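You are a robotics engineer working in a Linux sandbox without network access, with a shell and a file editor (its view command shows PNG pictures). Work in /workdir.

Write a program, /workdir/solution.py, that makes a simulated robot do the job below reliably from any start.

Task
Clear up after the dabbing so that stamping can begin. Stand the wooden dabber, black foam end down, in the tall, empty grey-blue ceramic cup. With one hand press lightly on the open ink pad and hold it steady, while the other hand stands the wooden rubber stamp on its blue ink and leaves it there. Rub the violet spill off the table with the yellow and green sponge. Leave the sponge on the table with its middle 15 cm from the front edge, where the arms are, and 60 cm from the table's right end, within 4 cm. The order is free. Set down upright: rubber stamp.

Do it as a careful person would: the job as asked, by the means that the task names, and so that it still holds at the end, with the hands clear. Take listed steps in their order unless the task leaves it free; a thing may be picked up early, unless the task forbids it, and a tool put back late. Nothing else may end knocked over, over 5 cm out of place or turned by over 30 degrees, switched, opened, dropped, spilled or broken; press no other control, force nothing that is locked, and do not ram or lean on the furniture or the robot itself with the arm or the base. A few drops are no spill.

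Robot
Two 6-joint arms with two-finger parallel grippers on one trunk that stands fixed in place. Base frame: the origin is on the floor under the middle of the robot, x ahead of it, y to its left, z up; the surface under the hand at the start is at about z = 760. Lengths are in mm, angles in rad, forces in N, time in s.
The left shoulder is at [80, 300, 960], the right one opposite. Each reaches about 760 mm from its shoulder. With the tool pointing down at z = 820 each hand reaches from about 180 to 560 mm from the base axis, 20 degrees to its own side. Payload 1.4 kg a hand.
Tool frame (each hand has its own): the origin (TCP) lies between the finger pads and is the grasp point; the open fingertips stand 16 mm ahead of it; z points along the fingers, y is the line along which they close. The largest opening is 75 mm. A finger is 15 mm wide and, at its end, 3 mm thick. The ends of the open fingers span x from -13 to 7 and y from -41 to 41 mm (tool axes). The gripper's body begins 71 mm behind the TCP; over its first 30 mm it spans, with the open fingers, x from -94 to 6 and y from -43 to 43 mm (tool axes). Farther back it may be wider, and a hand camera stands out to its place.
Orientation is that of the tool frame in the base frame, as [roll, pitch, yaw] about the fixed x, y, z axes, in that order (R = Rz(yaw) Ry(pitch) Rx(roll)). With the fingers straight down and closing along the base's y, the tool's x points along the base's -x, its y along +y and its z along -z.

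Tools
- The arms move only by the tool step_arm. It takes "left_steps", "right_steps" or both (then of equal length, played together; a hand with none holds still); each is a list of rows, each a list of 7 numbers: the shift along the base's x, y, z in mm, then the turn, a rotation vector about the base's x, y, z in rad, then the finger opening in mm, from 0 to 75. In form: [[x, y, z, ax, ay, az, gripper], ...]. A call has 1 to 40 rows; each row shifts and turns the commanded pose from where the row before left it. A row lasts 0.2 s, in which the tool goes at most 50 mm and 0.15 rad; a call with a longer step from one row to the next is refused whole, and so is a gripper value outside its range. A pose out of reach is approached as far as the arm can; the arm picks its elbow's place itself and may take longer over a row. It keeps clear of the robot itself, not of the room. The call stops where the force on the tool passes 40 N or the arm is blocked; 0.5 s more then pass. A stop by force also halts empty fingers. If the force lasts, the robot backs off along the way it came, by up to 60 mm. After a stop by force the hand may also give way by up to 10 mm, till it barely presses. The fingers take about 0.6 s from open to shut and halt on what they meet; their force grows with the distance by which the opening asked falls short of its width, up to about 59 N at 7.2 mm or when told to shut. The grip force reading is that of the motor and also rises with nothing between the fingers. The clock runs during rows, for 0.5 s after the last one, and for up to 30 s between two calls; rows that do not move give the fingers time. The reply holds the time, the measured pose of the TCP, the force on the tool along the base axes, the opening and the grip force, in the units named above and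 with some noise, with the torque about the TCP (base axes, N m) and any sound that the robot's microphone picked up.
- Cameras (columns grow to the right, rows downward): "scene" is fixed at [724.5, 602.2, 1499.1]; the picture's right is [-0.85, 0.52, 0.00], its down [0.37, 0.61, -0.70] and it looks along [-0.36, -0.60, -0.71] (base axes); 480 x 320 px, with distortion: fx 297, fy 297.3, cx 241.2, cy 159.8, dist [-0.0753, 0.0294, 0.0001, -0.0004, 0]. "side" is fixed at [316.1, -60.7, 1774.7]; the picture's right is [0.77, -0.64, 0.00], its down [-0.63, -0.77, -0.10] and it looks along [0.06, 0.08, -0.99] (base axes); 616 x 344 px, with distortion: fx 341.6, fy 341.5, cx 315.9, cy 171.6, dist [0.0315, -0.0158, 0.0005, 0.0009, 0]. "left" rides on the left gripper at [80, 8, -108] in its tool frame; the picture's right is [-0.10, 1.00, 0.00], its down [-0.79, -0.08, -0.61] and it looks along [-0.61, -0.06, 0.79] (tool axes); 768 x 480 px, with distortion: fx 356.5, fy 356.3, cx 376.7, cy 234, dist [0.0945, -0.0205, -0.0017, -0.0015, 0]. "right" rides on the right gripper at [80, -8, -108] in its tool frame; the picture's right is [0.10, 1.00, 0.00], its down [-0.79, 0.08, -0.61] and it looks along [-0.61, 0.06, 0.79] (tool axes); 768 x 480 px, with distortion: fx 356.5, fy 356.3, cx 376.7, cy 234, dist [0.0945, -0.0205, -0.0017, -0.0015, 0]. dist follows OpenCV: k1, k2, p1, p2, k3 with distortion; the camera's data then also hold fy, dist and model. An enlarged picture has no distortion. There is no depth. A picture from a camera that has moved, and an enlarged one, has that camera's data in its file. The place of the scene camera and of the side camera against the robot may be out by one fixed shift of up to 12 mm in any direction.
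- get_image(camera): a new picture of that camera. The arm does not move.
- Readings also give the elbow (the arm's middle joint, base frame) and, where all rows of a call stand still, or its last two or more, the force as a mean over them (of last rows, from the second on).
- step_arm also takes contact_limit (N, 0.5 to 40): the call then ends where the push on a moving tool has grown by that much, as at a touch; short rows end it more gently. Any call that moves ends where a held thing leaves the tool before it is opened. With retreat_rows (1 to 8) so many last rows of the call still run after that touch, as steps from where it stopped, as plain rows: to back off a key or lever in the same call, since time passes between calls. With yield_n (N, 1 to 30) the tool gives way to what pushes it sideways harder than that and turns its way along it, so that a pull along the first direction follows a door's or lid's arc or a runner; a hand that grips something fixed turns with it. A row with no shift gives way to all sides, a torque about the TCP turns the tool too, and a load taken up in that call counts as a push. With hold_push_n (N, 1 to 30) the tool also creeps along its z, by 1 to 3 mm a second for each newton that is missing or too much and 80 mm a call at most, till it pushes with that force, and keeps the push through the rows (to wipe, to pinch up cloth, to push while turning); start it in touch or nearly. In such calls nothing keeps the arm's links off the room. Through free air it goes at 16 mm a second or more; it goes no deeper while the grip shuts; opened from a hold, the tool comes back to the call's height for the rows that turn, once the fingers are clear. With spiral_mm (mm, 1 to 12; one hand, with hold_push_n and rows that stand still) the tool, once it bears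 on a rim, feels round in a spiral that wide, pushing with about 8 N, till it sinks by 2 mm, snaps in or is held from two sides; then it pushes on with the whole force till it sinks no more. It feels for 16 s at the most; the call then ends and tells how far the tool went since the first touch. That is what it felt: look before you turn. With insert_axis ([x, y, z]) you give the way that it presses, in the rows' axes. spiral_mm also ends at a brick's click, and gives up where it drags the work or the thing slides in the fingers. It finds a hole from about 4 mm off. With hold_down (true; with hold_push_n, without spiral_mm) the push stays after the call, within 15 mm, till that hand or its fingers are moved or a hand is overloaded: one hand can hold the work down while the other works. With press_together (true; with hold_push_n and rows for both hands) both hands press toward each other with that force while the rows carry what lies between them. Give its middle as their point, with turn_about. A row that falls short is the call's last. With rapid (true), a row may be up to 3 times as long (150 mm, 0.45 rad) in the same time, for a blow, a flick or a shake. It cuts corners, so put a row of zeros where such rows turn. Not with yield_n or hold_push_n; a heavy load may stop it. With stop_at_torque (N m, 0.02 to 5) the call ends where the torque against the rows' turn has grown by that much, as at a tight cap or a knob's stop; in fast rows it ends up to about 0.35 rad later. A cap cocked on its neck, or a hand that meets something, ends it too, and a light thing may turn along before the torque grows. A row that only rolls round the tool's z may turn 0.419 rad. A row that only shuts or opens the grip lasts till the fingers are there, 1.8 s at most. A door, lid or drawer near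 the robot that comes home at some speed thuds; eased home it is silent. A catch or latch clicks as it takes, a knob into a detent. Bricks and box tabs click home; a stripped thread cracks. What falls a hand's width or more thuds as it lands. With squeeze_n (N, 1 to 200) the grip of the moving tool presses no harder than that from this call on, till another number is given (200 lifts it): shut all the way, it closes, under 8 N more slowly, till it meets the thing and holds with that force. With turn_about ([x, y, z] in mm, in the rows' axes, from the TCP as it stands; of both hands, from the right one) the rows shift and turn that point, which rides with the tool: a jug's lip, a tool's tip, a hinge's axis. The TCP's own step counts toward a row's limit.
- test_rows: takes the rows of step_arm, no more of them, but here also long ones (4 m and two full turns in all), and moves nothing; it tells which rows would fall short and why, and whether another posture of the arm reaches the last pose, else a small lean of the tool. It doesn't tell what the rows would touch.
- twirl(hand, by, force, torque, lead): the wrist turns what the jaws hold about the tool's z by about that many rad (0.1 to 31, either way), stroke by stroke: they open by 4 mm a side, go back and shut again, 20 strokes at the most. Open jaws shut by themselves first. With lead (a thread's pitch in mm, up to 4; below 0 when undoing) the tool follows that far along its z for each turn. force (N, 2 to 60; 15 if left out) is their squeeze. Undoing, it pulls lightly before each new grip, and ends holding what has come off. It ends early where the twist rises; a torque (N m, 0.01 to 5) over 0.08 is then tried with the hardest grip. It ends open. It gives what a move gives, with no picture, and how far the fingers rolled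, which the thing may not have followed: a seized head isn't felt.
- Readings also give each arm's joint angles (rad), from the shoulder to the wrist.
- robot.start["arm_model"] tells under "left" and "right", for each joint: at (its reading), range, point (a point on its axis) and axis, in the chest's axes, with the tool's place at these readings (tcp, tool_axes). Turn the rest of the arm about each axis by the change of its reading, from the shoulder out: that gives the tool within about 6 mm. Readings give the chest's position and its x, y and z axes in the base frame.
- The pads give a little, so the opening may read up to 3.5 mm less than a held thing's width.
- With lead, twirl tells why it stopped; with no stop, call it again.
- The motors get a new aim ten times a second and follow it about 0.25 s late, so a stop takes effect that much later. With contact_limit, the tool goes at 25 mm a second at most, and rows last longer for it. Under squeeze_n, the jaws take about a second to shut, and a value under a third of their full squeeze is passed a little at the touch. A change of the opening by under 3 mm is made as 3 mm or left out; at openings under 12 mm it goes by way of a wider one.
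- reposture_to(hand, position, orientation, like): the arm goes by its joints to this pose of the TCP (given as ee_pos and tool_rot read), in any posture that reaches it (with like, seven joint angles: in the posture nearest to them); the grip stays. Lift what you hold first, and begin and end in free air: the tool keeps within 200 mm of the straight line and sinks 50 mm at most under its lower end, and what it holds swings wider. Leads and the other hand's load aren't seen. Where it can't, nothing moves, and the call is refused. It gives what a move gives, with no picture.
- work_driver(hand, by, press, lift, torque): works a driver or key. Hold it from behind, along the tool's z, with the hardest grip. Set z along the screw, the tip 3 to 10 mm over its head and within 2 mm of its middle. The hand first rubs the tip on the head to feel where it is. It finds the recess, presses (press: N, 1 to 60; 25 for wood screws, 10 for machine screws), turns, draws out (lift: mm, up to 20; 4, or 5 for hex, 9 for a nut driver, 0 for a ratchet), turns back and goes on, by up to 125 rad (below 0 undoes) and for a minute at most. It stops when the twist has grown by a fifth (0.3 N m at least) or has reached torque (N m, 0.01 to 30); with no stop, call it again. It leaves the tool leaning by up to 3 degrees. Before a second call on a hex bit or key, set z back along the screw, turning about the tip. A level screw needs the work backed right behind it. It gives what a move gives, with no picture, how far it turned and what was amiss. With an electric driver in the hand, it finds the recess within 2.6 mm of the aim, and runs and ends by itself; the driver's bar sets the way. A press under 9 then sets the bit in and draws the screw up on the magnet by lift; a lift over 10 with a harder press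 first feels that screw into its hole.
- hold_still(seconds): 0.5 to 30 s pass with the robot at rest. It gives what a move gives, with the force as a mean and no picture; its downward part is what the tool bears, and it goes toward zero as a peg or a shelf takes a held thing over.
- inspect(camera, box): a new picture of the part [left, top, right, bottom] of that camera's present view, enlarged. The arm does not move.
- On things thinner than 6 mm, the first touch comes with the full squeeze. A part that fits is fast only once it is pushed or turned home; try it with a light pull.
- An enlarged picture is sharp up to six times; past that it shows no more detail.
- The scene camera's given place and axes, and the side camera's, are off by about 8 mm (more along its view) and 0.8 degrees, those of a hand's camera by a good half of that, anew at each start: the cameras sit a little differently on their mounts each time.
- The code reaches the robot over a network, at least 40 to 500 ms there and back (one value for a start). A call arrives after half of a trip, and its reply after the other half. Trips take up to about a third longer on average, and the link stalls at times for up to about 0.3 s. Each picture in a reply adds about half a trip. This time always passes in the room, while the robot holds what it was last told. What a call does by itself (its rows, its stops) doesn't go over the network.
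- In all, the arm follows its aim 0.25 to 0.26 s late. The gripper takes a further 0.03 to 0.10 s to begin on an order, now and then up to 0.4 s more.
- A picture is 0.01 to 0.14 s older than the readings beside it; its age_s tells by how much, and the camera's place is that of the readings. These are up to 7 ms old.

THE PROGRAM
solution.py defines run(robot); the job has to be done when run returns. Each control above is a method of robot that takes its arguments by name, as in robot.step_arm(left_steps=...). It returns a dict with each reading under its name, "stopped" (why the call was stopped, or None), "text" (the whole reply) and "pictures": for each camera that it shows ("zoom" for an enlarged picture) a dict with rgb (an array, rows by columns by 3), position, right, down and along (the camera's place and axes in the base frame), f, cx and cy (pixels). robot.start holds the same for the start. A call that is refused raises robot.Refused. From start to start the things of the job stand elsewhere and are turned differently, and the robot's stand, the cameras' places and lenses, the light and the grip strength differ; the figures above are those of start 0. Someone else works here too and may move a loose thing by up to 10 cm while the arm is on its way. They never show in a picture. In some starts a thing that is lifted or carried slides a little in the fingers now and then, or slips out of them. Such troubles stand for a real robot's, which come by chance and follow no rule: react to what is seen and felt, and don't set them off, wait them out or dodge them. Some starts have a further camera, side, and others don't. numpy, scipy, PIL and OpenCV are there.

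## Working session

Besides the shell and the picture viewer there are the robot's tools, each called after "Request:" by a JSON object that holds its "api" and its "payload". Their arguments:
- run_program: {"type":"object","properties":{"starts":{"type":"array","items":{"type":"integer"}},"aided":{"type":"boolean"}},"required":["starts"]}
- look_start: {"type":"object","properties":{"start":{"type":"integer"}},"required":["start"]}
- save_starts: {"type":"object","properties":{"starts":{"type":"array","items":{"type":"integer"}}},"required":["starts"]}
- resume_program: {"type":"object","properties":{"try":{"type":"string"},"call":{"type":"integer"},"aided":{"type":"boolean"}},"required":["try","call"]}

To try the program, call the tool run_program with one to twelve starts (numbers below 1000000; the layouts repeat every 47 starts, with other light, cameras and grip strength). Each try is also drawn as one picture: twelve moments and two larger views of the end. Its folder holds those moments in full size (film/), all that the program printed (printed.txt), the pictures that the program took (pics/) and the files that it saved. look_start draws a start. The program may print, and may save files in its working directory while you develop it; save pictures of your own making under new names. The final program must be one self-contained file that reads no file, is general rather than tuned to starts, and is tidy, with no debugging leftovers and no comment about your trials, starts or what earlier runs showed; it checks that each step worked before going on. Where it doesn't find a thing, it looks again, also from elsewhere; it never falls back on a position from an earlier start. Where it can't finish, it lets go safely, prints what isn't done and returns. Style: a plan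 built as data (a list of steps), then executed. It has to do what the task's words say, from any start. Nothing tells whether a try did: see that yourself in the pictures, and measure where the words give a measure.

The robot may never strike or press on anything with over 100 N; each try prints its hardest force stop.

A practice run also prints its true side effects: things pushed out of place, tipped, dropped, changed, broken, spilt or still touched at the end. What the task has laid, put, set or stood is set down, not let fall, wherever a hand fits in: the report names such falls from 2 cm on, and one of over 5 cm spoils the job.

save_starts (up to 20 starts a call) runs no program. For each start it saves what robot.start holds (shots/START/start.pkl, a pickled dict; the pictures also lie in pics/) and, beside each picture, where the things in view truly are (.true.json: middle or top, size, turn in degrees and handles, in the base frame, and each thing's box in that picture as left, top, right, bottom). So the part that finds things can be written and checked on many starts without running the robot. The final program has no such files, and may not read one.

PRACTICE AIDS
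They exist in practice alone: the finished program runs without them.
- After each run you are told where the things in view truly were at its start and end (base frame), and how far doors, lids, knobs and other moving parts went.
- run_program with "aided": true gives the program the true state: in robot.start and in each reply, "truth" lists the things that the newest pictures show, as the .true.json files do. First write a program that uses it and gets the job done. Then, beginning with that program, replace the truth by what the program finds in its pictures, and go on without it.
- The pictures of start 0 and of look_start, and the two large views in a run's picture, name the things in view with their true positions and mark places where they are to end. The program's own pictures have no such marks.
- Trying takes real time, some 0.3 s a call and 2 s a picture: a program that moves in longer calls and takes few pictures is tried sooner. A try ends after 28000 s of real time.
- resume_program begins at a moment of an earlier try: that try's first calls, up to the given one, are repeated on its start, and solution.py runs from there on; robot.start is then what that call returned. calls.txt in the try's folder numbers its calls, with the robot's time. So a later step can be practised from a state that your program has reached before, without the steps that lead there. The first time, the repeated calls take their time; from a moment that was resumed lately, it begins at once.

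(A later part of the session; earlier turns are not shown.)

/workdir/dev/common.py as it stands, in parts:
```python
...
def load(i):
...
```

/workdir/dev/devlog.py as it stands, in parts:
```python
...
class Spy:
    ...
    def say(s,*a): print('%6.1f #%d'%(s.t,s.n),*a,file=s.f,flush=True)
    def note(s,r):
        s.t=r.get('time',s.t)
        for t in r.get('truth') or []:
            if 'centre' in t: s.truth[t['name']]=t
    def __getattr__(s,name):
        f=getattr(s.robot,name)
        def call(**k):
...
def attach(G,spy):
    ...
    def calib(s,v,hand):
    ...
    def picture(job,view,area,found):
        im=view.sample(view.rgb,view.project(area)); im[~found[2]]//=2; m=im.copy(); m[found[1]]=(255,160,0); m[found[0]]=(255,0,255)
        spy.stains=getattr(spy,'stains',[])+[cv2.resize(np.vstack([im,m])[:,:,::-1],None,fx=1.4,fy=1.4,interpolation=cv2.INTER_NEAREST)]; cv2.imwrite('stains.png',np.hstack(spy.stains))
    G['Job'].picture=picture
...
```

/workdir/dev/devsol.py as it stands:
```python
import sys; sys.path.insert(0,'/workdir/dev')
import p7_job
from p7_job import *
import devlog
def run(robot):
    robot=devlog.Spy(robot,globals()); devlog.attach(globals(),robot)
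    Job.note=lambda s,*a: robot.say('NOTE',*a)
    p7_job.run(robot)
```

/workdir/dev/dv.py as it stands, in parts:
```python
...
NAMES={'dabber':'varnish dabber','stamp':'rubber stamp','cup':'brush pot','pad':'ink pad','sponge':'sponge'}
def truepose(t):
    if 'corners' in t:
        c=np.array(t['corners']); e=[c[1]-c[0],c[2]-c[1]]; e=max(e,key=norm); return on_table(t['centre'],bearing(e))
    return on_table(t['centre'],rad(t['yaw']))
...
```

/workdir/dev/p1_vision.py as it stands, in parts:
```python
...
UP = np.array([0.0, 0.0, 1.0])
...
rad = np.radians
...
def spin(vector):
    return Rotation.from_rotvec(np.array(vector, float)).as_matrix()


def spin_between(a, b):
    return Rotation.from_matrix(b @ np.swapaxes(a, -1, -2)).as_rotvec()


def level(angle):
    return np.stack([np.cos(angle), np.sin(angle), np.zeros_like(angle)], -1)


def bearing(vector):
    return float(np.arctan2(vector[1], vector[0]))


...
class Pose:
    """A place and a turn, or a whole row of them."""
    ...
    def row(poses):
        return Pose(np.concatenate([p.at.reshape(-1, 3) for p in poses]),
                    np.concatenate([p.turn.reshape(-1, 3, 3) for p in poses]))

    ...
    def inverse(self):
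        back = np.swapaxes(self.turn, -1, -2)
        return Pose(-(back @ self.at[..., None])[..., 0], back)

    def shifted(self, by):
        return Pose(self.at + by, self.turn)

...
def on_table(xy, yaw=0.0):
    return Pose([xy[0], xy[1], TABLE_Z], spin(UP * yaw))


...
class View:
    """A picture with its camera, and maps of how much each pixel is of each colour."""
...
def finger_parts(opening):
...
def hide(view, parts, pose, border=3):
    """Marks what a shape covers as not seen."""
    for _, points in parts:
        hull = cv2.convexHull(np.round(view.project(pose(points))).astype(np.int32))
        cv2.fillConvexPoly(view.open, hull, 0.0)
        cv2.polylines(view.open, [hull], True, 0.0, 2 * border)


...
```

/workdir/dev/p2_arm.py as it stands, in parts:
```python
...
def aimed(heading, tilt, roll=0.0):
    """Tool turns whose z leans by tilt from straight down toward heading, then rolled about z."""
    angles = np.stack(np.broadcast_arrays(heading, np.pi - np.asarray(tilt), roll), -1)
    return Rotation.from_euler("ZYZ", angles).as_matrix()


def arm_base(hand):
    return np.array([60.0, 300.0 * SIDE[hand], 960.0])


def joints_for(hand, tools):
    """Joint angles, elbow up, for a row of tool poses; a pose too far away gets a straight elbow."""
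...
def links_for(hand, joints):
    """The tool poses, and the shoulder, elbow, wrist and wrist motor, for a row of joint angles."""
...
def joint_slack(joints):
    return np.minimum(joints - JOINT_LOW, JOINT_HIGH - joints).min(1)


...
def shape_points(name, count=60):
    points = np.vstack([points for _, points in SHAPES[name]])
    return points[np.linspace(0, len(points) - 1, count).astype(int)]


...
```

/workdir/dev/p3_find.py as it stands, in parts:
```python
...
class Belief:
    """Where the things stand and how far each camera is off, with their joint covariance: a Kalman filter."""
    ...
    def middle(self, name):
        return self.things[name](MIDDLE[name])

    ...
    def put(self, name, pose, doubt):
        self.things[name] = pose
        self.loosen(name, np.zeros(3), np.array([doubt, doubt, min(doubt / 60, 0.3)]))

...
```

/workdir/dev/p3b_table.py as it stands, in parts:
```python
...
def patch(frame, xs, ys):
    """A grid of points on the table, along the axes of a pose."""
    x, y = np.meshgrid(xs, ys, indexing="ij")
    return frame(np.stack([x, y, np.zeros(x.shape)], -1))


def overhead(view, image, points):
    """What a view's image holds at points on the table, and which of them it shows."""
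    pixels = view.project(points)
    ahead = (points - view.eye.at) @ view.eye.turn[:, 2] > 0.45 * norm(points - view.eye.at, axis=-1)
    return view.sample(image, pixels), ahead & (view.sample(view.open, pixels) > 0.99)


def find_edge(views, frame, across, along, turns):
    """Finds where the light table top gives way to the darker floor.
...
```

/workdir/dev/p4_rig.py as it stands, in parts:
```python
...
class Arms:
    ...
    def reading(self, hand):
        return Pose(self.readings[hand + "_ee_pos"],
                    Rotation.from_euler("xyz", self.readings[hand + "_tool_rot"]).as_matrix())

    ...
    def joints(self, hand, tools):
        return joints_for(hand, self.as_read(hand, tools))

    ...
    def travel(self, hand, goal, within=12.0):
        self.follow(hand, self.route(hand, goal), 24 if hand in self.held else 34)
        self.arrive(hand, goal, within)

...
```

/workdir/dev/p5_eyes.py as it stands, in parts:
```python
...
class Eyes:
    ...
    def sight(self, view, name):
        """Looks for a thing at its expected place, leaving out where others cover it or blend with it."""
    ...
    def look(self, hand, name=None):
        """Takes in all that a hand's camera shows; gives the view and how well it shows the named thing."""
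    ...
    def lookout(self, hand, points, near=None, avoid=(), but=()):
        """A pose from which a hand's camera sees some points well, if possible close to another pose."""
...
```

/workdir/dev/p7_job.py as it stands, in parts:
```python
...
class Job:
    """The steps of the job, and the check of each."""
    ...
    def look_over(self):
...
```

```bash
cd /workdir/dev; python3 - <<'E'
def sub(f,a,b,n=1):
    s=open(f).read(); assert s.count(a)>=1,(f,a); open(f,'w').write(s.replace(a,b,n))
sub('devlog.py',"spy.stains=getattr(spy,'stains',[])+","spy.stains=spy.stains+")
sub('devlog.py',"s.k=0\n","s.k=0; s.stains=[]\n")
sub('devlog.py',"            if 'centre' in t: s.truth[t['name']]=t","""            if 'centre' in t:
                o=s.truth.get(t['name']); s.truth[t['name']]=t
                if o and t['name'] in('ink pad','brush pot') and np.abs(np.array(o['centre'])-t['centre']).max()>1.5: s.say('NOTE moved',t['name'],np.array(t['centre'])-o['centre'])""")
open('devsol.py','w').write('''import sys; sys.path.insert(0,'/workdir/dev')
import p7_job, traceback
from p7_job import *
import devlog
def run(robot):
    robot=devlog.Spy(robot,globals()); devlog.attach(globals(),robot)
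    Job.note=lambda s,*a: robot.say('NOTE',*a)
    try: p7_job.run(robot)
    except Exception as e:
        robot.say(traceback.format_exc()); print('CRASH',repr(e)[:150],traceback.extract_tb(e.__traceback__)[-1][:3])
''')
E
for s in 1 0 7; do grep -A1 -B5 "NOTE pressed" ../runs/014_start$s/log.txt | grep -v sight| cut -c1-130;  grep -E "NOTE (press |hold|stamp|corner)" ../runs/014_start$s/log.txt | cut -c1-150; sed -n '/NOTE hold/,/NOTE stamp/p' ../runs/014_start$s/log.txt | grep -E " 0\.0 [0-9. ]*$" | head -3 | cut -c1-130; done
python3 - <<'E'
import pickle,numpy as np
from p2_arm import *
np.set_printoptions(linewidth=200,suppress=True,precision=1)
for s in (0,7):
    for r in pickle.load(open('../runs/014_start%d/calib.pkl'%s,'rb')):
        sd=np.sqrt(r['cov'].diagonal())
        if r['hand']=='right' or s==7: print(s,r['hand'][0],r['k'],r['n'],'H' if r['held'] else ' ',np.degrees(np.array(r['q'])[[0,1,3,4,5,6]]).round(),'dp',r['err'][:3],'rot',np.degrees(r['err'][3:]),'tool',np.degrees(r['turn'].T@r['err'][3:]),'sd',sd[:3].max().round(1),np.degrees(sd[3:].max()).round(1))
E
```

```text
  64.2 #46 look 9 right None 0.00 cam [-0.2  0.7  0.9] [ 1.1  0.2 -2.1] 
  65.6 #47   r 3 [ -0.8   1.8 -17. ] -> [526.  -36.  779.2] F [-1.4  1.1  1.5] w 0.0 0.0   
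  66.4 #48   r 1 [2.2 4.3 2.3] -> [528.5 -32.8 781. ] F [-3.2 -3.2  1.8] w 0.0 0.0   
  69.3 #49   r 12 [0. 0. 0.] -> [535.3 -27.1 771.7] F [-2.7 -1.9  4.4] w 0.0 0.2 {'hold_push_n': 3.0, 'insert_axis': [0, 0, -1], '
  69.3 #49 NOTE pressed [7.1 4.6 2.2]
  74.2 #50   l 18 [ 150.1 -137.7  -88.9] -> [408.4 194.6 888.3] F [-6.3  1.  -0.4] w 65.9 0.0   
  53.4 #41 NOTE press right 1.5446155071229577 True [45.3 34.1 11.8]
  93.7 #65 NOTE hold 16.190076399073348 38.110305550303565 4.310260002649784 [-2.0, -2.6, 6.6]
 110.0 #74 NOTE stamp [-1.  -0.3  0. ] 175.60909982340172
 117.8 #77 NOTE corner 169.68263816833496 -115.91986303115414 [ 285.  -915.9  760. ]
 119.3 #79 NOTE corner 120.87111282348633 6.087956388736075 [ 285.  -909.8  760. ]
  97.6 #67   l 4 [0. 0. 0.] -> [530.5  64.  830.7] F [0.  0.2 0.7] w 60.1 0.0   
  99.3 #68   l 6 [-8.5 21.3 54.7] -> [520.2  86.7 868.5] F [ 1.1 -1.1 -2.2] w 60.1 0.0   
 100.3 #69   l 2 [ 1.8 -1.4 16.9] -> [522.   86.8 885.4] F [ 8.2 -3.3  0.4] w 60.1 0.0   
  68.9 #46 look 9 right None 0.00 cam [ 2.2 -4.7 -8.8] [-2.1  2.4  0.8] 
  70.5 #47   r 3 [ -2.    0.3 -17.1] -> [624.1  43.4 796.1] F [-7.2 -3.3  2.8] w 0.0 45.4   
  73.5 #48   r 12 [0. 0. 0.] -> [629.9  48.  789.1] F [-2.2 -1.6  3.9] w 0.0 45.3 {'hold_push_n': 3.0, 'insert_axis': [0, 0, -1], 
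  73.5 #48 NOTE pressed [7.  4.7 4.5]
  76.6 #49   l 10 [299.1  43.9 -75.8] -> [554.4 376.  889.8] F [-10.8  -3.7  -1.9] w 65.9 0.0   
  59.9 #42 NOTE press right 1.4454922451672458 True [ 7.5 32.3 15.4]
 110.2 #79 NOTE hold -13.0101517337921 11.318744625451131 6.539211911542225 [-4.6, -1.6, 5.5]
 130.0 #89 NOTE stamp [ 8.2 -6.4  0. ] -5.010510428942147
 139.3 #92 NOTE corner 152.42986679077148 -95.77225615623047 [ 355.5 -890.7  760. ]
 142.6 #94 NOTE corner 127.2688889503479 4.697487038116947 [ 355.4 -886.   760. ]
 116.0 #82   l 6 [-25.2  24.   41.7] -> [623.5 136.1 862.6] F [ 6.5 -2.5 -2.4] w 60.1 0.0   
 117.0 #83   l 2 [ 1.2  2.7 13.5] -> [622.1 139.9 871. ] F [-1.5 -1.4 -1.7] w 60.1 0.0   
 118.7 #84   r 5 [ 0.  0. 45.] -> [626.3  46.7 790.8] F [ 0.4  0.7 -0.9] w 0.0 45.4   
  67.7 #48 look 9 right None 0.00 cam [-0.6 -2.3  5. ] [ 1.1 -2.  -0.9] 
  69.5 #49   r 3 [  0.4   2.2 -17.9] -> [592.7   8.4 791.1] F [-4.1 -2.1  2.8] w 0.0 14.9   
  70.6 #50   r 2 [ -2.    0.1 -12.3] -> [590.    8.3 778.4] F [-4.4 -2.9  3.4] w 0.0 15.9   
  73.7 #51   r 12 [0. 0. 0.] -> [597.9  13.8 767.2] F [-4.  -2.7  4.1] w 0.0 15.7 {'hold_push_n': 3.0, 'insert_axis': [0, 0, -1], 
  73.7 #51 NOTE pressed [7.2 5.3 0.4]
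  77.6 #52   l 14 [ 389.4 -115.5  -97.1] -> [649.1 217.9 884.6] F [-1.3 -0.4  1.4] w 65.9 0.0   
  58.8 #43 NOTE press right 1.1353779196134388 True [-37.   63.   11.8]
 124.1 #91 NOTE hold -21.157361689514417 34.49460401504905 1.8973598541022056 [-2.4, -1.1, 5.5]
 143.4 #101 NOTE stamp [5.6 3.5 0. ] -0.8650655408226827
 151.9 #104 NOTE corner 141.87452602386475 -46.29474541485911 [ 385.  -846.3  760. ]
 130.5 #94   l 6 [-30.2  17.1  41.9] -> [662.   60.9 851.9] F [ 7.1 -3.7 -1. ] w 59.6 0.0   
 131.8 #95   l 3 [ 4.8  0.6 19.9] -> [667.5  61.  868. ] F [-0.7 -1.  -2.8] w 59.6 0.0   
 133.5 #96   r 5 [ 0.  0. 45.] -> [591.8   7.7 769.1] F [ 1.4  2.3 -3. ] w 0.0 15.9   
0 r 2 1   [ -6.  -6. 111.  74.  91.  -6.] dp [-0.4  0.3 -0.8] rot [1.5 1.4 0.1] tool [-1.5  1.4 -0.1] sd 5.0 1.4
0 r 8 3   [  28.   49.   69.   28.   74. -104.] dp [ 1.9 -7.2 -9.2] rot [-1.5  2.6  0.3] tool [-2.9 -0.8  0.5] sd 1.5 0.7
0 r 9 2   [  28.   68.   47.   29.   64. -104.] dp [  2.9  -9.4 -10. ] rot [-1.8  2.6  0.3] tool [-3.  -0.6  1. ] sd 1.8 0.8
7 r 2 1   [ -7.  -6. 111.  74.  91.  -7.] dp [ 0.1 -0.4 -4.4] rot [-0.6 -2.6 -0.9] tool [ 0.6 -2.5  0.9] sd 5.1 1.3
7 r 3 3   [ 59.  40.  69.  34. 101.  17.] dp [-6.8  4.7  3.1] rot [ 1.1 -1.5 -1. ] tool [ 0.7 -1.9  0.6] sd 2.4 0.4
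7 r 4 3   [ 59.  47.  69.  20. 112.  22.] dp [-5.7  4.9  1.5] rot [ 1.4 -1.6 -0.8] tool [ 0.3 -2.1  0.9] sd 1.9 0.4
7 r 5 3 H [ 27.  43.  57.  56.  83. -12.] dp [-3.3  0.8  3.9] rot [ 0.9 -1.6 -1.1] tool [ 0.8 -1.8  0.8] sd 2.6 0.7
7 r 6 1 H [ 16.  41.  62.  32.  71. -17.] dp [-6.7 -0.8  0.9] rot [ 1.5 -1.5 -1.3] tool [ 0.9 -2.1  1. ] sd 5.3 1.1
7 r 7 3   [ 18.  51.  47.  45.  75. -19.] dp [-2.6  0.1  3.4] rot [ 0.6 -1.5 -1.1] tool [ 1.2 -1.6  0.5] sd 2.1 0.7
7 r 8 2   [ 42.  59.  55.  22. 132. 103.] dp [-3.4  1.   5.3] rot [ 1.4 -1.6 -1.5] tool [-1.1 -0.8  2.2] sd 3.1 0.9
7 r 9 1   [ 36.  56.  88. -13. 128.  97.] dp [-2.9 -1.9  4.5] rot [ 1.2 -2.5 -0.2] tool [-2.4 -0.2  1.5] sd 2.7 1.8
7 l 10 3   [  5.  55.  51.  38.  76. -19.] dp [-3.8  4.2  1.5] rot [-0.9 -1.4 -0.3] tool [ 0.2 -1.6  0.2] sd 2.4 0.7
7 l 11 3   [ -1.  59.  59.  17.  49. -33.] dp [-3.1  2.2  2.4] rot [-0.7 -1.2 -1. ] tool [ 0.6 -1.3  0.9] sd 1.9 0.7
7 l 12 1 H [15. 59. 47. 38. 86. -7.] dp [-2.2 -3.9 -1.5] rot [-0.3 -0.4  0.3] tool [-0.1 -0.5 -0.3] sd 3.5 1.7
7 l 13 1 H [21. 62. 54.  4. 87. -3.] dp [-12.3  -8.8   4.2] rot [-4.6  2.7 -7.6] tool [ 9.2  0.4 -0.9] sd 5.8 2.9
7 l 14 1 H [15. 59. 43. 40. 87. -6.] dp [-2.6 -3.9 -2. ] rot [-0.5 -0.7  0.6] tool [-0.2 -0.8 -0.6] sd 3.7 1.7
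7 l 15 1 H [21. 62. 54.  4. 85. -3.] dp [-11.   -8.1   7.8] rot [-4.  -1.8 -5.8] tool [ 6.4 -3.5  0.4] sd 5.8 2.9
7 l 16 1 H [15. 59. 44. 39. 86. -6.] dp [-3.3 -5.2  1.1] rot [ 0.3 -0.6  0.1] tool [-0.4 -0.4  0.2] sd 3.6 1.7
7 l 17 1 H [20. 62. 53.  4. 86. -4.] dp [-12.   -8.4   7. ] rot [-3.9 -1.4 -6.6] tool [ 7.1 -3.1  0.7] sd 5.8 2.9
7 l 18 3   [23. 54. 44. 43. 92.  1.] dp [-0.1  3.4  1.1] rot [-0.5 -0.2 -1.1] tool [ 1.  -0.4  0.6] sd 2.5 0.8
```

```bash
cd /workdir; cat > solution.py <<'E'
import sys; sys.path.insert(0,'/workdir/dev')
import pickle
from p7_job import *
import devlog
def run(robot):
    robot=devlog.Spy(robot,globals()); devlog.attach(globals(),robot)
    job=Job(robot); job.look_over(); A,Y,B=job.arms,job.eyes,job.belief; h='right'; rng=np.random.default_rng(1)
    for k in range(26):
        name=['sponge','cup','pad','stamp','dabber'][k%5]; m=B.middle(name)
        near=Pose(m+[0,0,100]+rng.normal(0,80,3),aimed(bearing(m-arm_base(h))+rng.uniform(-1,1),rng.uniform(-.1,1)))
        try:
            A.travel(h,Y.lookout(h,B.things[name](shape_points(name,12)),near,but=[name])); Y.look(h)
        except Setback as e: print(e)
    t=robot.truth['craft table top'] if 'craft table top' in robot.truth else None
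    out=[]; f=A.front; x=f.at[0]; y={0:-850,3:-900}[0 if x<365 else 3]
    for dx,dy,z,hd,tilt in [(20,330,1000,0,0),(20,300,950,-20,-10),(40,200,900,-60,20),(40,120,850,-60,35),(30,70,810,-60,45),(30,40,800,-60,50),(-40,100,850,-20,20),(-30,60,830,-30,35)]:
        g=Pose([x+dx,y+dy,z],aimed(rad(hd),rad(tilt)))
        if joint_slack(A.joints(h,Pose.row([g])))[0]<0: continue
        try: A.travel(h,g)
        except Setback as e: print(e); continue
        p=robot.get_image(camera=h)['pictures'][h]; r=A.reading(h); out.append((p,np.array(r.at),np.array(r.turn)))
    pickle.dump(dict(pics=out,mount=(np.array(Y.mount[h].at),np.array(Y.mount[h].turn)),corner=(338 if x<365 else 388,y)),open('corner.pkl','wb'))
E
```

```text
(no output)
```

Request:
{"api": "run_program", "payload": {"starts": [0,3], "aided": true}}

```text
start 0: the program ran to its end; ended at 123 s after 84 calls; force stops 0; side effects: none; picture: runs/015_start0/film.png
truly, at the start (base frame, mm): varnish dabber middle [439.0, 257.0, 810.0], turned -12.0 degrees; brush pot middle [576.0, -99.0, 807.0], turned 2.0 degrees; rubber stamp middle [593.0, 351.0, 799.0], turned 142.0 degrees; ink pad middle [640.0, 63.0, 768.0], turned 167.0 degrees; ink pad top [648.0, 98.0, 774.0], turned 167.0 degrees; sponge middle [442.0, -217.0, 776.0]; craft table top [738.0, -50.0, 760.0], turned -90.0 degrees; paint rag middle [687.0, -466.0, 761.0], its own corners [[606.0, -399.0, 761.0], [625.0, -546.0, 763.0], [767.0, -531.0, 767.0], [754.0, -386.0, 762.0]], 100% lying open; yellow wide brush middle [710.0, 409.0, 765.0], turned 3.0 degrees; turntable plate middle [750.0, 280.0, 801.0], turned to -0.0 degrees (shut 0.0, open 360.0); paint palette middle [744.0, -247.0, 765.0], turned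 -89.0 degrees; painting turntable middle [750.0, 280.0, 776.0], turned -90.0 degrees; old silver disc middle [690.0, 530.0, 761.0], turned -78.0 degrees; rinse jar middle [820.0, -415.0, 805.0], turned -90.0 degrees
truly, at the end (base frame, mm): varnish dabber middle [439.0, 257.0, 810.0], turned -12.0 degrees; brush pot middle [576.0, -99.0, 807.0], turned 2.0 degrees; rubber stamp middle [593.0, 351.0, 799.0], turned 142.0 degrees; ink pad middle [640.0, 63.0, 768.0], turned 167.0 degrees; ink pad top [648.0, 98.0, 774.0], turned 167.0 degrees; sponge middle [442.0, -217.0, 776.0]; craft table top [738.0, -50.0, 760.0], turned -90.0 degrees; water jug middle [690.0, -730.0, 832.0], turned -30.0 degrees
truly, parts that move: turntable plate turns from 0 (shut) to 360 (open) degrees: -0 at the start, -0 to -0 on the way, -0 at the end; brown flat brush bristles turns from 0 (shut) to 65 (open) degrees: 0.2 at the start, 0.2 to 0.2 on the way, 0.2 at the end; blue round brush bristles turns from 0 (shut) to 65 (open) degrees: 0.3 at the start, 0.3 to 0.3 on the way, 0.3 at the end; yellow wide brush bristles turns from 0 (shut) to 65 (open) degrees: 0.3 at the start, 0.3 to 0.3 on the way, 0.3 at the end; red liner brush bristles turns from 0 (shut) to 65 (open) degrees: 0.8 at the start, 0.8 to 0.8 on the way, 0.8 at the end

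start 3: the program ran to its end; ended at 130 s after 81 calls; force stops 0; side effects: none; picture: runs/015_start3/film.png
truly, at the start (base frame, mm): varnish dabber middle [424.0, 88.0, 810.0], turned -129.0 degrees; brush pot middle [658.0, -114.0, 807.0], turned -88.0 degrees; rubber stamp middle [494.0, 189.0, 799.0], turned 84.0 degrees; ink pad middle [652.0, 199.0, 768.0], turned -83.0 degrees; ink pad top [616.0, 195.0, 774.0], turned -83.0 degrees; sponge middle [439.0, -337.0, 776.0]; craft table top [788.0, -100.0, 760.0], turned -90.0 degrees; yellow wide brush middle [760.0, 359.0, 765.0], turned 3.0 degrees; old silver disc middle [740.0, 480.0, 761.0], turned -78.0 degrees; paint palette middle [794.0, -297.0, 765.0], turned -89.0 degrees; turntable plate middle [800.0, 230.0, 801.0], turned to -0.0 degrees (shut 0.0, open 360.0); paint rag middle [737.0, -516.0, 761.0], its own corners [[656.0, -449.0, 761.0], [675.0, -596.0, 763.0], [817.0, -581.0, 767.0], [804.0, -436.0, 762.0]], 100% lying open; painting turntable middle [800.0, 230.0, 776.0], turned -90.0 degrees
truly, at the end (base frame, mm): varnish dabber middle [424.0, 88.0, 810.0], turned -129.0 degrees; brush pot middle [658.0, -114.0, 807.0], turned -88.0 degrees; rubber stamp middle [494.0, 189.0, 799.0], turned 84.0 degrees; ink pad middle [652.0, 199.0, 768.0], turned -83.0 degrees; ink pad top [616.0, 195.0, 774.0], turned -83.0 degrees; sponge middle [439.0, -337.0, 776.0]; craft table top [788.0, -100.0, 760.0], turned -90.0 degrees; water jug middle [740.0, -780.0, 832.0], turned -30.0 degrees
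truly, parts that move: turntable plate turns from 0 (shut) to 360 (open) degrees: -0 at the start, -0 to -0 on the way, -0 at the end; brown flat brush bristles turns from 0 (shut) to 65 (open) degrees: 0.2 at the start, 0.2 to 0.2 on the way, 0.2 at the end; yellow wide brush bristles turns from 0 (shut) to 65 (open) degrees: 0.3 at the start, 0.3 to 0.3 on the way, 0.3 at the end
```

```bash
cd /workdir/dev; cat > t15.py <<'E'
import pickle,sys,glob,numpy as np
from p2_arm import *
np.set_printoptions(linewidth=200,suppress=True,precision=1)
def jac(hand,tool):
    q=joints_for(hand,Pose.row([tool])); T=links_for(hand,q+np.vstack([np.zeros(6),1e-4*np.eye(6)]))[0]
    return np.hstack([T.at[1:]-T.at[0],spin_between(T.turn[[0]*6],T.turn[1:])]).T/1e-4,q[0]
def sag(hand,tool):
    J,q=jac(hand,tool); T,(s,e,w,m)=links_for(hand,q[None]); c=(T.at-110*T.turn[:,:,2]-44*T.turn[:,:,0])[0]
    a=level(q[0]); mom=lambda p,o:((p-o)@a)
    ts=1.0*mom(c,s[0])+.8*mom(w[0],s[0])+1.2*mom(e[0],s[0]); te=mom(c,e[0])+.8*mom(w[0],e[0]); tw=mom(c,w[0])
    return J[:,1:4]*np.array([ts/1000,te/500,tw/150])
def arm(hand,tool):
    return np.kron(np.eye(2),spin(UP*jac(hand,tool)[1][0]))
S=np.array([3.5]*3+[.04]*3)
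def models(hand,t):
    J=jac(hand,t)[0]; Tl=np.kron(np.eye(2),t.turn)
    return dict(base=np.diag(S),arm=arm(hand,t)*S*[1.5,1.5,1.5,1,1,1],joint=J*[.01,.01,.015,.03,.03,.03],
      jt=np.hstack([J*[.01,.01,.015,.03,.03,.03],Tl*[3,3,3,.01,.01,.01]]),
      js=np.hstack([J*[.01,.01,.015,.03,.03,.03],sag(hand,t)*.015,Tl*[3,3,3,.01,.01,.01]]))
if __name__=='__main__':
  for f in sys.argv[1:]:
    R=[r for r in pickle.load(open('../runs/%s/calib.pkl'%f,'rb')) if r['hand']=='right' and r['n']>=2]
    M=[models('right',Pose(r['at'],r['turn'])) for r in R]; print(f,len(R),'raw',np.sqrt(np.mean([r['err']**2 for r in R],0))*[1,1,1,57,57,57])
    for k in M[0]:
        res=[]
        W=[np.linalg.inv(r['cov']+np.diag([1.5]*3+[.006]*3)**2) for r in R]
        def fit(idx):
            H=sum(M[j][k].T@W[j]@M[j][k] for j in idx)+np.eye(M[0][k].shape[1]); return np.linalg.solve(H,sum(M[j][k].T@W[j]@R[j]['err'] for j in idx))
        for i in range(len(R)): res.append(R[i]['err']-M[i][k]@fit([j for j in range(len(R)) if j!=i]))
        print('  %-6s'%k,np.sqrt(np.mean(np.square(res),0))*[1,1,1,57,57,57],fit(range(len(R))))
    for r,e in list(zip(R,res))[:0]: print(r['err']*[1,1,1,57,57,57],e*[1,1,1,57,57,57])
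E
python3 t15.py 015_start0 015_start3 014_start7 014_start35 014_start1
```

```text
015_start0 23 raw [ 3.   7.5 10.1  2.2  1.6  0.5]
  base   [2.4 3.7 5.7 1.3 0.6 0.5] [ 0.7 -2.1 -2.6 -0.7  0.6  0. ]
  arm    [1.3 3.9 5.7 0.7 0.6 0.5] [-0.6 -1.4 -1.6 -0.1  1.1 -0. ]
  joint  [1.4 2.9 3.1 0.6 0.5 0.5] [-1.5  3.3 -2.5  1.6  0.2 -0.5]
  jt     [1.5 3.1 3.1 0.6 0.6 0.4] [-1.8  3.7 -1.6  1.1  0.3 -0.5 -1.2  0.5 -1.5  0.3 -0.3 -0.3]
  js     [1.5 2.9 3.  0.5 0.6 0.4] [-1.7  1.4 -1.5  0.8  0.2 -0.5  0.6  0.3  2.2 -0.8  0.6 -0.1  0.  -0.2 -0.3]
015_start3 22 raw [ 1.5 11.   7.9  2.5  4.6  0.9]
  base   [1.6 6.  4.9 1.8 1.2 0.9] [ 0.  -2.8 -2.3  1.2  2.  -0.3]
  arm    [3.5 5.1 4.9 0.6 0.3 1. ] [-1.2 -1.1 -1.5  2.1  1.1 -0.4]
  joint  [3.3 2.7 1.3 0.4 0.3 0.3] [-3.8  2.6 -2.3  1.9  2.7  0.5]
  jt     [3.2 2.1 1.3 0.3 0.3 0.3] [-3.4  3.1 -1.2  1.2  2.6  0.5 -0.7 -0.8 -2.2 -0.6  0.2  0.3]
  js     [2.9 1.8 1.2 0.3 0.2 0.3] [-3.3  0.7 -1.4  0.8  2.5  0.5  0.7  0.8  1.9 -0.5 -0.7 -1.  -0.8  0.5  0.3]
014_start7 5 raw [4.6 3.1 3.7 1.1 1.6 1.1]
  base   [2.  2.5 1.7 0.4 0.  0.3] [-1.2  0.7  0.8  0.4 -0.7 -0.4]
  arm    [1.4 3.9 1.6 0.4 0.3 0.3] [-0.3  0.9  0.6 -0.2 -0.9 -0.4]
  joint  [3.5 3.5 2.2 0.5 0.8 0.4] [ 1.  -1.6  1.5 -0.9 -0.5  0.7]
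  jt     [2.5 4.3 1.7 0.4 0.4 0.2] [ 0.6 -0.1  0.5 -0.7 -0.4  0.6  0.5  0.6 -1.4  0.3 -1.7  0.1]
  js     [2.5 4.4 1.8 0.4 0.4 0.2] [ 0.5 -0.2  0.3 -0.7 -0.4  0.6  0.   0.4 -0.2  0.4  0.6 -1.5  0.3 -1.6  0.1]
014_start35 6 raw [3.8 2.9 3.5 2.1 1.1 0.4]
  base   [3.4 2.7 4.1 0.5 1.  0.6] [-0.7  0.6  0.1  1.  -0.4 -0. ]
  arm    [2.6 3.5 4.  0.6 0.4 0.5] [-0.   0.7  0.1  0.7 -0.9 -0. ]
  joint  [4.  3.9 2.8 0.5 0.8 0.1] [-0.3 -1.3  1.5 -1.1  1.   0.4]
  jt     [2.8 3.1 2.2 0.6 0.4 0.2] [-0.2 -0.   0.2 -0.9  0.6  0.4  1.1  1.  -1.3 -0.2 -0.9 -0. ]
  js     [2.8 3.1 2.3 0.5 0.4 0.2] [-0.2 -0.4  0.1 -1.   0.7  0.4  0.2  0.1  0.2  1.1  1.  -1.3 -0.1 -0.9 -0. ]
014_start1 7 raw [1.3 2.1 1.7 0.7 0.6 2.5]
  base   [1.5 1.8 2.  0.8 0.6 0.3] [-0.  -0.4 -0.3  0.   0.1 -1.1]
  arm    [1.5 1.5 2.  0.9 0.6 0.3] [-0.3 -0.2 -0.2  0.1  0.  -1.1]
  joint  [1.9 1.4 1.6 0.5 0.6 0.3] [-0.2 -0.2  0.4  0.  -0.4  1.4]
  jt     [1.8 1.5 1.7 0.5 0.6 0.3] [-0.3  0.3  0.4 -0.1 -0.4  1.2  0.1  0.3 -0.9  0.3 -0.2  0.4]
  js     [1.9 1.6 1.7 0.5 0.6 0.3] [-0.3  0.   0.2 -0.3 -0.4  1.2  0.   0.3  0.7  0.1  0.3 -0.6  0.3 -0.1  0.4]
```

```bash
cd /workdir/dev; cat > t16.py <<'E'
from t15 import *
from p3b_table import *
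for f in ['015_start0','015_start3','014_start7','014_start35','014_start1']:
    R=[r for r in pickle.load(open('../runs/%s/calib.pkl'%f,'rb')) if r['hand']=='right' and r['n']>=2]
    sg=np.array([.025,.025,.03,.045,.05,.03]); M=[jac('right',Pose(r['at'],r['turn']))[0]*sg for r in R]
    W=[np.linalg.inv(r['cov']+np.diag([2]*3+[.006]*3)**2) for r in R]
    dq=sg*np.linalg.solve(sum(m.T@w@m for m,w in zip(M,W))+np.eye(6),sum(m.T@w@r['err'] for m,w,r in zip(M,W,R)))
    print(f,np.degrees(dq),*[(jac('right',Pose(p,aimed(rad(h),rad(t))))[0]@dq)[:3] for p,h,t in [([398,-303,885],0,0),([450,-200,780],0,0),([520,-100,820],20,30),([650,0,820],28,50),([300,-300,800],0,0)]])
    if f[:3]=='015':
        C=pickle.load(open('../runs/%s/corner.pkl'%f,'rb')); corner=on_table(C['corner'])
        for p,at,turn in C['pics']:
            t=Pose(at,turn); o=[]
            for d in (0*dq,dq):
                e=jac('right',t)[0]@d; T=Pose(at+e[:3],spin(e[3:])@turn); v=View('right',p); v.eye=T*Pose(*C['mount']); hide(v,finger_parts(75),T); v.open[336:]=0
                l,end=find_edge([v],corner*Pose([0,0,0],spin(UP*np.pi/2)),np.arange(-150,150,2.),np.arange(-200,-10,5.),rad(np.arange(-8,9,1.)))
                l2,fr=find_edge([v],corner*Pose([0,100,0]),np.arange(-80,80,2.),np.arange(-90,300,5.),rad(np.arange(-8,9,1.)))
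                o+=['| end %4.0f %5.1f %4.0f  front %4.0f %5.1f %4.0f'%(l,corner.inverse()(end([0,-60,0]))[1],np.degrees(end.yaw)-90,l2,corner.inverse()(fr.at)[0],np.degrees(fr.yaw))]
            print('  ',at,*o)
E
python3 t16.py
```

```text
015_start0 [-0.8  2.1 -2.6  3.1  0.2 -0.9] [-1.9 -4.9 -0.1] [-2.3 -6.5 -3.1] [ 0.8 -7.6 -7.8] [  0.7 -10.5 -13.5] [-0.3 -3.5  0.9]
   [ 381.1 -652.1  898.2] | end  144 -37.0   -1  front  151   0.0   -1 | end  135 -13.9    2  front  157 -14.0    0
   [ 381.8 -728.8  853.2] | end  179 -47.0   -1  front   89  -2.0   -2 | end  174 -18.8    3  front   99 -14.0    0
   [ 370.1 -784.5  816.1] | end  189 -69.0   -1  front   79   0.0    1 | end  154 -18.7    5  front   86 -14.0    0
   [ 370.4 -808.6  798.3] | end  180 -107.0   -1  front   48 -18.0    4 | end  155 -19.4    8  front   55 -18.0    3
   [ 302.  -752.4  853.8] | end   98 -28.0   -0  front  244  -2.0    3 | end   89 -11.0    1  front  254 -18.0    1
   [ 310.8 -793.9  838.7] | end  156 -34.0   -0  front  133   0.0    5 | end  155 -15.9    2  front  145 -18.0    2
015_start3 [-2.2  1.6 -2.2  3.5  4.7  0.8] [-4.9  1.4  1.5] [-5.2 -2.3 -0.1] [-2.5 -6.4 -6.6] [ -0.4 -12.5 -11.6] [-3.4  5.1  2. ]
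   [ 426.9 -702.7  900.4] | end  141 -50.6    5  front  137 -10.0    1 | end  130   1.0    1  front  157 -20.0   -1
   [ 430.5 -790.7  859.2] | end  173 -45.7    4  front   46  -8.0   -1 | end  153   0.1    2  front   73 -20.0   -1
   [ 417.6 -836.5  811.9] | end  187 -49.1    8  front   77  -6.0    2 | end  181   9.1    3  front   86 -22.0   -1
   [ 418.1 -861.9  798. ] | end   98 -70.9    8  front   71  -4.0    5 | end  189  15.2    5  front   77 -26.0    0
   [ 360.  -846.9  831.7] | end  142 -15.8    4  front  126 -15.9    6 | end  140   4.0   -0  front  135 -28.0    0
014_start7 [ 0.6 -1.6  2.7 -2.6 -1.   1.2] [-1.7  1.7 -2.3] [-1.2  2.2  0.1] [-3.   2.5  2.7] [-1.7  5.   6.2] [-4.1  0.6 -2.4]
014_start35 [-0.2 -1.1  1.9 -2.4  1.7  0.6] [ 1.3  4.5 -2.5] [ 0.9  4.6 -0.5] [-0.6  4.1  2.1] [0.5 4.1 5.3] [-0.5  4.8 -2.4]
014_start1 [-0.1 -0.2  0.4 -0.  -0.8  2.3] [-1.7 -0.9 -0.5] [-1.  -1.3 -0.3] [-1.  -1.7 -0.6] [-0.4 -1.7 -0.8] [-2.1 -0.8 -0.4]
```

```bash
cd /workdir/dev; cat common.py; cat t14.py; cat > t17.py <<'E'
from dv import *
from p3b_table import *
import pickle,json
np.set_printoptions(linewidth=200,suppress=True,precision=1)
rng=np.random.default_rng(0); E={'scene':[],'side':[]}
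for s in range(47):
    st=pickle.load(open('/workdir/shots/%d/start.pkl'%s,'rb')); o=''
    for cam in('scene','side'):
        if cam not in st['pictures']: continue
        T={t['name']:t for t in truth(s,cam)}; tb=[t for c in st['pictures'] for t in truth(s,c) if t['name']=='craft table'][0]
        corner=on_table(tb['top'] if 'top' in tb and isinstance(tb['top'],list) else tb['centre'],rad(tb['yaw']+90))*Pose([-400,-800,0])
        v=View(cam,st['pictures'][cam]); B=Belief()
        for n,N in NAMES.items():
            if N in T:
                t=T[N]; p=truepose(t)
                if n=='pad': p=on_table(t['centre'],rad(t['yaw']))
                B.put(n,p.shifted(np.append(rng.normal(0,2.5,2),0)),3); B.covariance[B.slot[n][2],B.slot[n][2]]=.1**2; B.sight(v,n)
        l,end=find_edge([v],corner*Pose([0,0,0],spin(UP*np.pi/2)),np.arange(-150,150,4.),np.arange(-500,-10,10.),rad(np.arange(-3,3.1,1.)))
        e=corner.inverse()(end([0,-150,0]))[1]; vis=overhead(v,v.light,patch(corner,np.arange(0,500,10),[-30]))[1].sum()*10
        o+=' %s n%d vis %3d len %3d err %4d |'%(cam,5-len(B.lost),vis,l,e)
        if vis>100: E[cam].append((l,e))
    if s<12: print(s,o)
for c in E: a=np.array(E[c]); print(c,len(a),a.T.round())
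E
python3 t17.py
```

```text
import pickle, json, glob, os, numpy as np, cv2
def load(i):
    s=pickle.load(open(f'/workdir/shots/{i}/start.pkl','rb'))
    t=json.load(open(f'/workdir/shots/{i}/pics/000_scene.true.json'))['things']
    T={}
    for x in t:
        n=x['name']
        if n in T: n+='2'
        T[n]=x
    return s,T
def sheet(ims,cols,path='/workdir/dev/v.png',size=None):
    ims=[i if size is None else cv2.resize(i,size,interpolation=cv2.INTER_AREA) for i in ims]
    h=max(i.shape[0] for i in ims); w=max(i.shape[1] for i in ims)
    rows=(len(ims)+cols-1)//cols
    out=np.zeros((rows*h,cols*w,3),np.uint8)
    for k,i in enumerate(ims):
        if i.ndim==2: i=np.dstack([i]*3)
        out[(k//cols)*h:(k//cols)*h+i.shape[0],(k%cols)*w:(k%cols)*w+i.shape[1]]=i
    cv2.imwrite(path,out[:,:,::-1])
def lab(im,t):
    im=np.ascontiguousarray(im).copy(); cv2.putText(im,str(t),(5,18),0,0.6,(255,0,0),2); return im
from dv import *
from p3b_table import *
import time
for i in range(47):
    s,T=load(i); t=T['craft table']; F=on_table(t['top'],rad(t['yaw']+90)); C=F*Pose([-400,-800,0])
    V=[View(c,s['pictures'][c]) for c in('scene','side')]; o='%2d'%i
    for vs in (V[:1],V[1:],V):
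        t0=time.time(); L,E=find_edge(vs,on_table([400,0]),np.arange(-300,200,5.),np.arange(-600,600,12.),rad(np.arange(-60,61,1.)))
        o+=' | %4d d%4d a%4.1f'%(L,C.inverse()(E.at)[0],np.degrees(E.yaw-F.yaw))
    for v in V:
        p=find_spill(v,patch(E,np.arange(0,330,3.),np.arange(-450,450,3.))); o+=' | %4d %s'%(len(p)*9,C.inverse()(p.mean(0))[:2].round() if len(p) else '')
    print(o, np.ptp(p,axis=0)[:2].round(), 'cup',round(norm(p.mean(0)[:2]-T['brush pot']['centre'][:2])))
print(time.time()-t0)Traceback (most recent call last):
  File "/workdir/dev/t17.py", line 10, in <module>
    T={t['name']:t for t in truth(s,cam)}; tb=[t for c in st['pictures'] for t in truth(s,c) if t['name']=='craft table'][0]
                            ^^^^^
NameError: name 'truth' is not defined
```

```bash
cd /workdir/dev; python3 - <<'E'
s=open('t17.py').read()
s=s.replace("st=pickle.load(open('/workdir/shots/%d/start.pkl'%s,'rb'));","st,T=load(s);").replace("T={t['name']:t for t in truth(s,cam)}; tb=[t for c in st['pictures'] for t in truth(s,c) if t['name']=='craft table'][0]","tb=T['craft table']")
open('t17.py','w').write(s)
E
python3 t17.py 2>&1 | tail -18
```

```text
0  scene n5 vis 500 len 268 err    0 | side n5 vis   0 len  50 err   81 |
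1  scene n5 vis 170 len 166 err   10 | side n4 vis 270 len 226 err    6 |
2  scene n5 vis 500 len 339 err    2 | side n5 vis 290 len 313 err    0 |
3  scene n5 vis   0 len   0 err    0 | side n4 vis   0 len   0 err    0 |
4  scene n5 vis   0 len   0 err    0 | side n5 vis   0 len   0 err    0 |
5  scene n5 vis   0 len   0 err    0 | side n5 vis   0 len   0 err    0 |
6  scene n5 vis 370 len 320 err    3 | side n3 vis   0 len   0 err  133 |
7  scene n5 vis 330 len 243 err    0 | side n5 vis   0 len  54 err  112 |
8  scene n5 vis 500 len 272 err   11 | side n5 vis 310 len 268 err   10 |
9  scene n5 vis   0 len   0 err    0 | side n5 vis   0 len   1 err  106 |
10  scene n5 vis   0 len   0 err    0 | side n4 vis   0 len   0 err    0 |
11  scene n5 vis   0 len   0 err    0 | side n5 vis   0 len   0 err    0 |
scene 19 [[268. 167. 340. 321. 244. 272. 355. 380. 358. 416. 353. 294. 353. 302. 184. 344. 362. 277. 363.]
 [  1.  10.   2.   3.   1.  11.   5.  13.   6.   5.   1.   1.   1.   2.   2.  14.   9.   2.  -2.]]
side 20 [[227. 314. 269. 334. 434. 143. 399. 345. 351. 373. 236. 222. 349. 228. 197. 328. 199. 392. 330. 206.]
 [  6.   1.  10.   9.  14.  11.   6.   2.   9.   5.   6.  14.   6.   2.   3.   1.   1.   1.   2.   3.]]
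```

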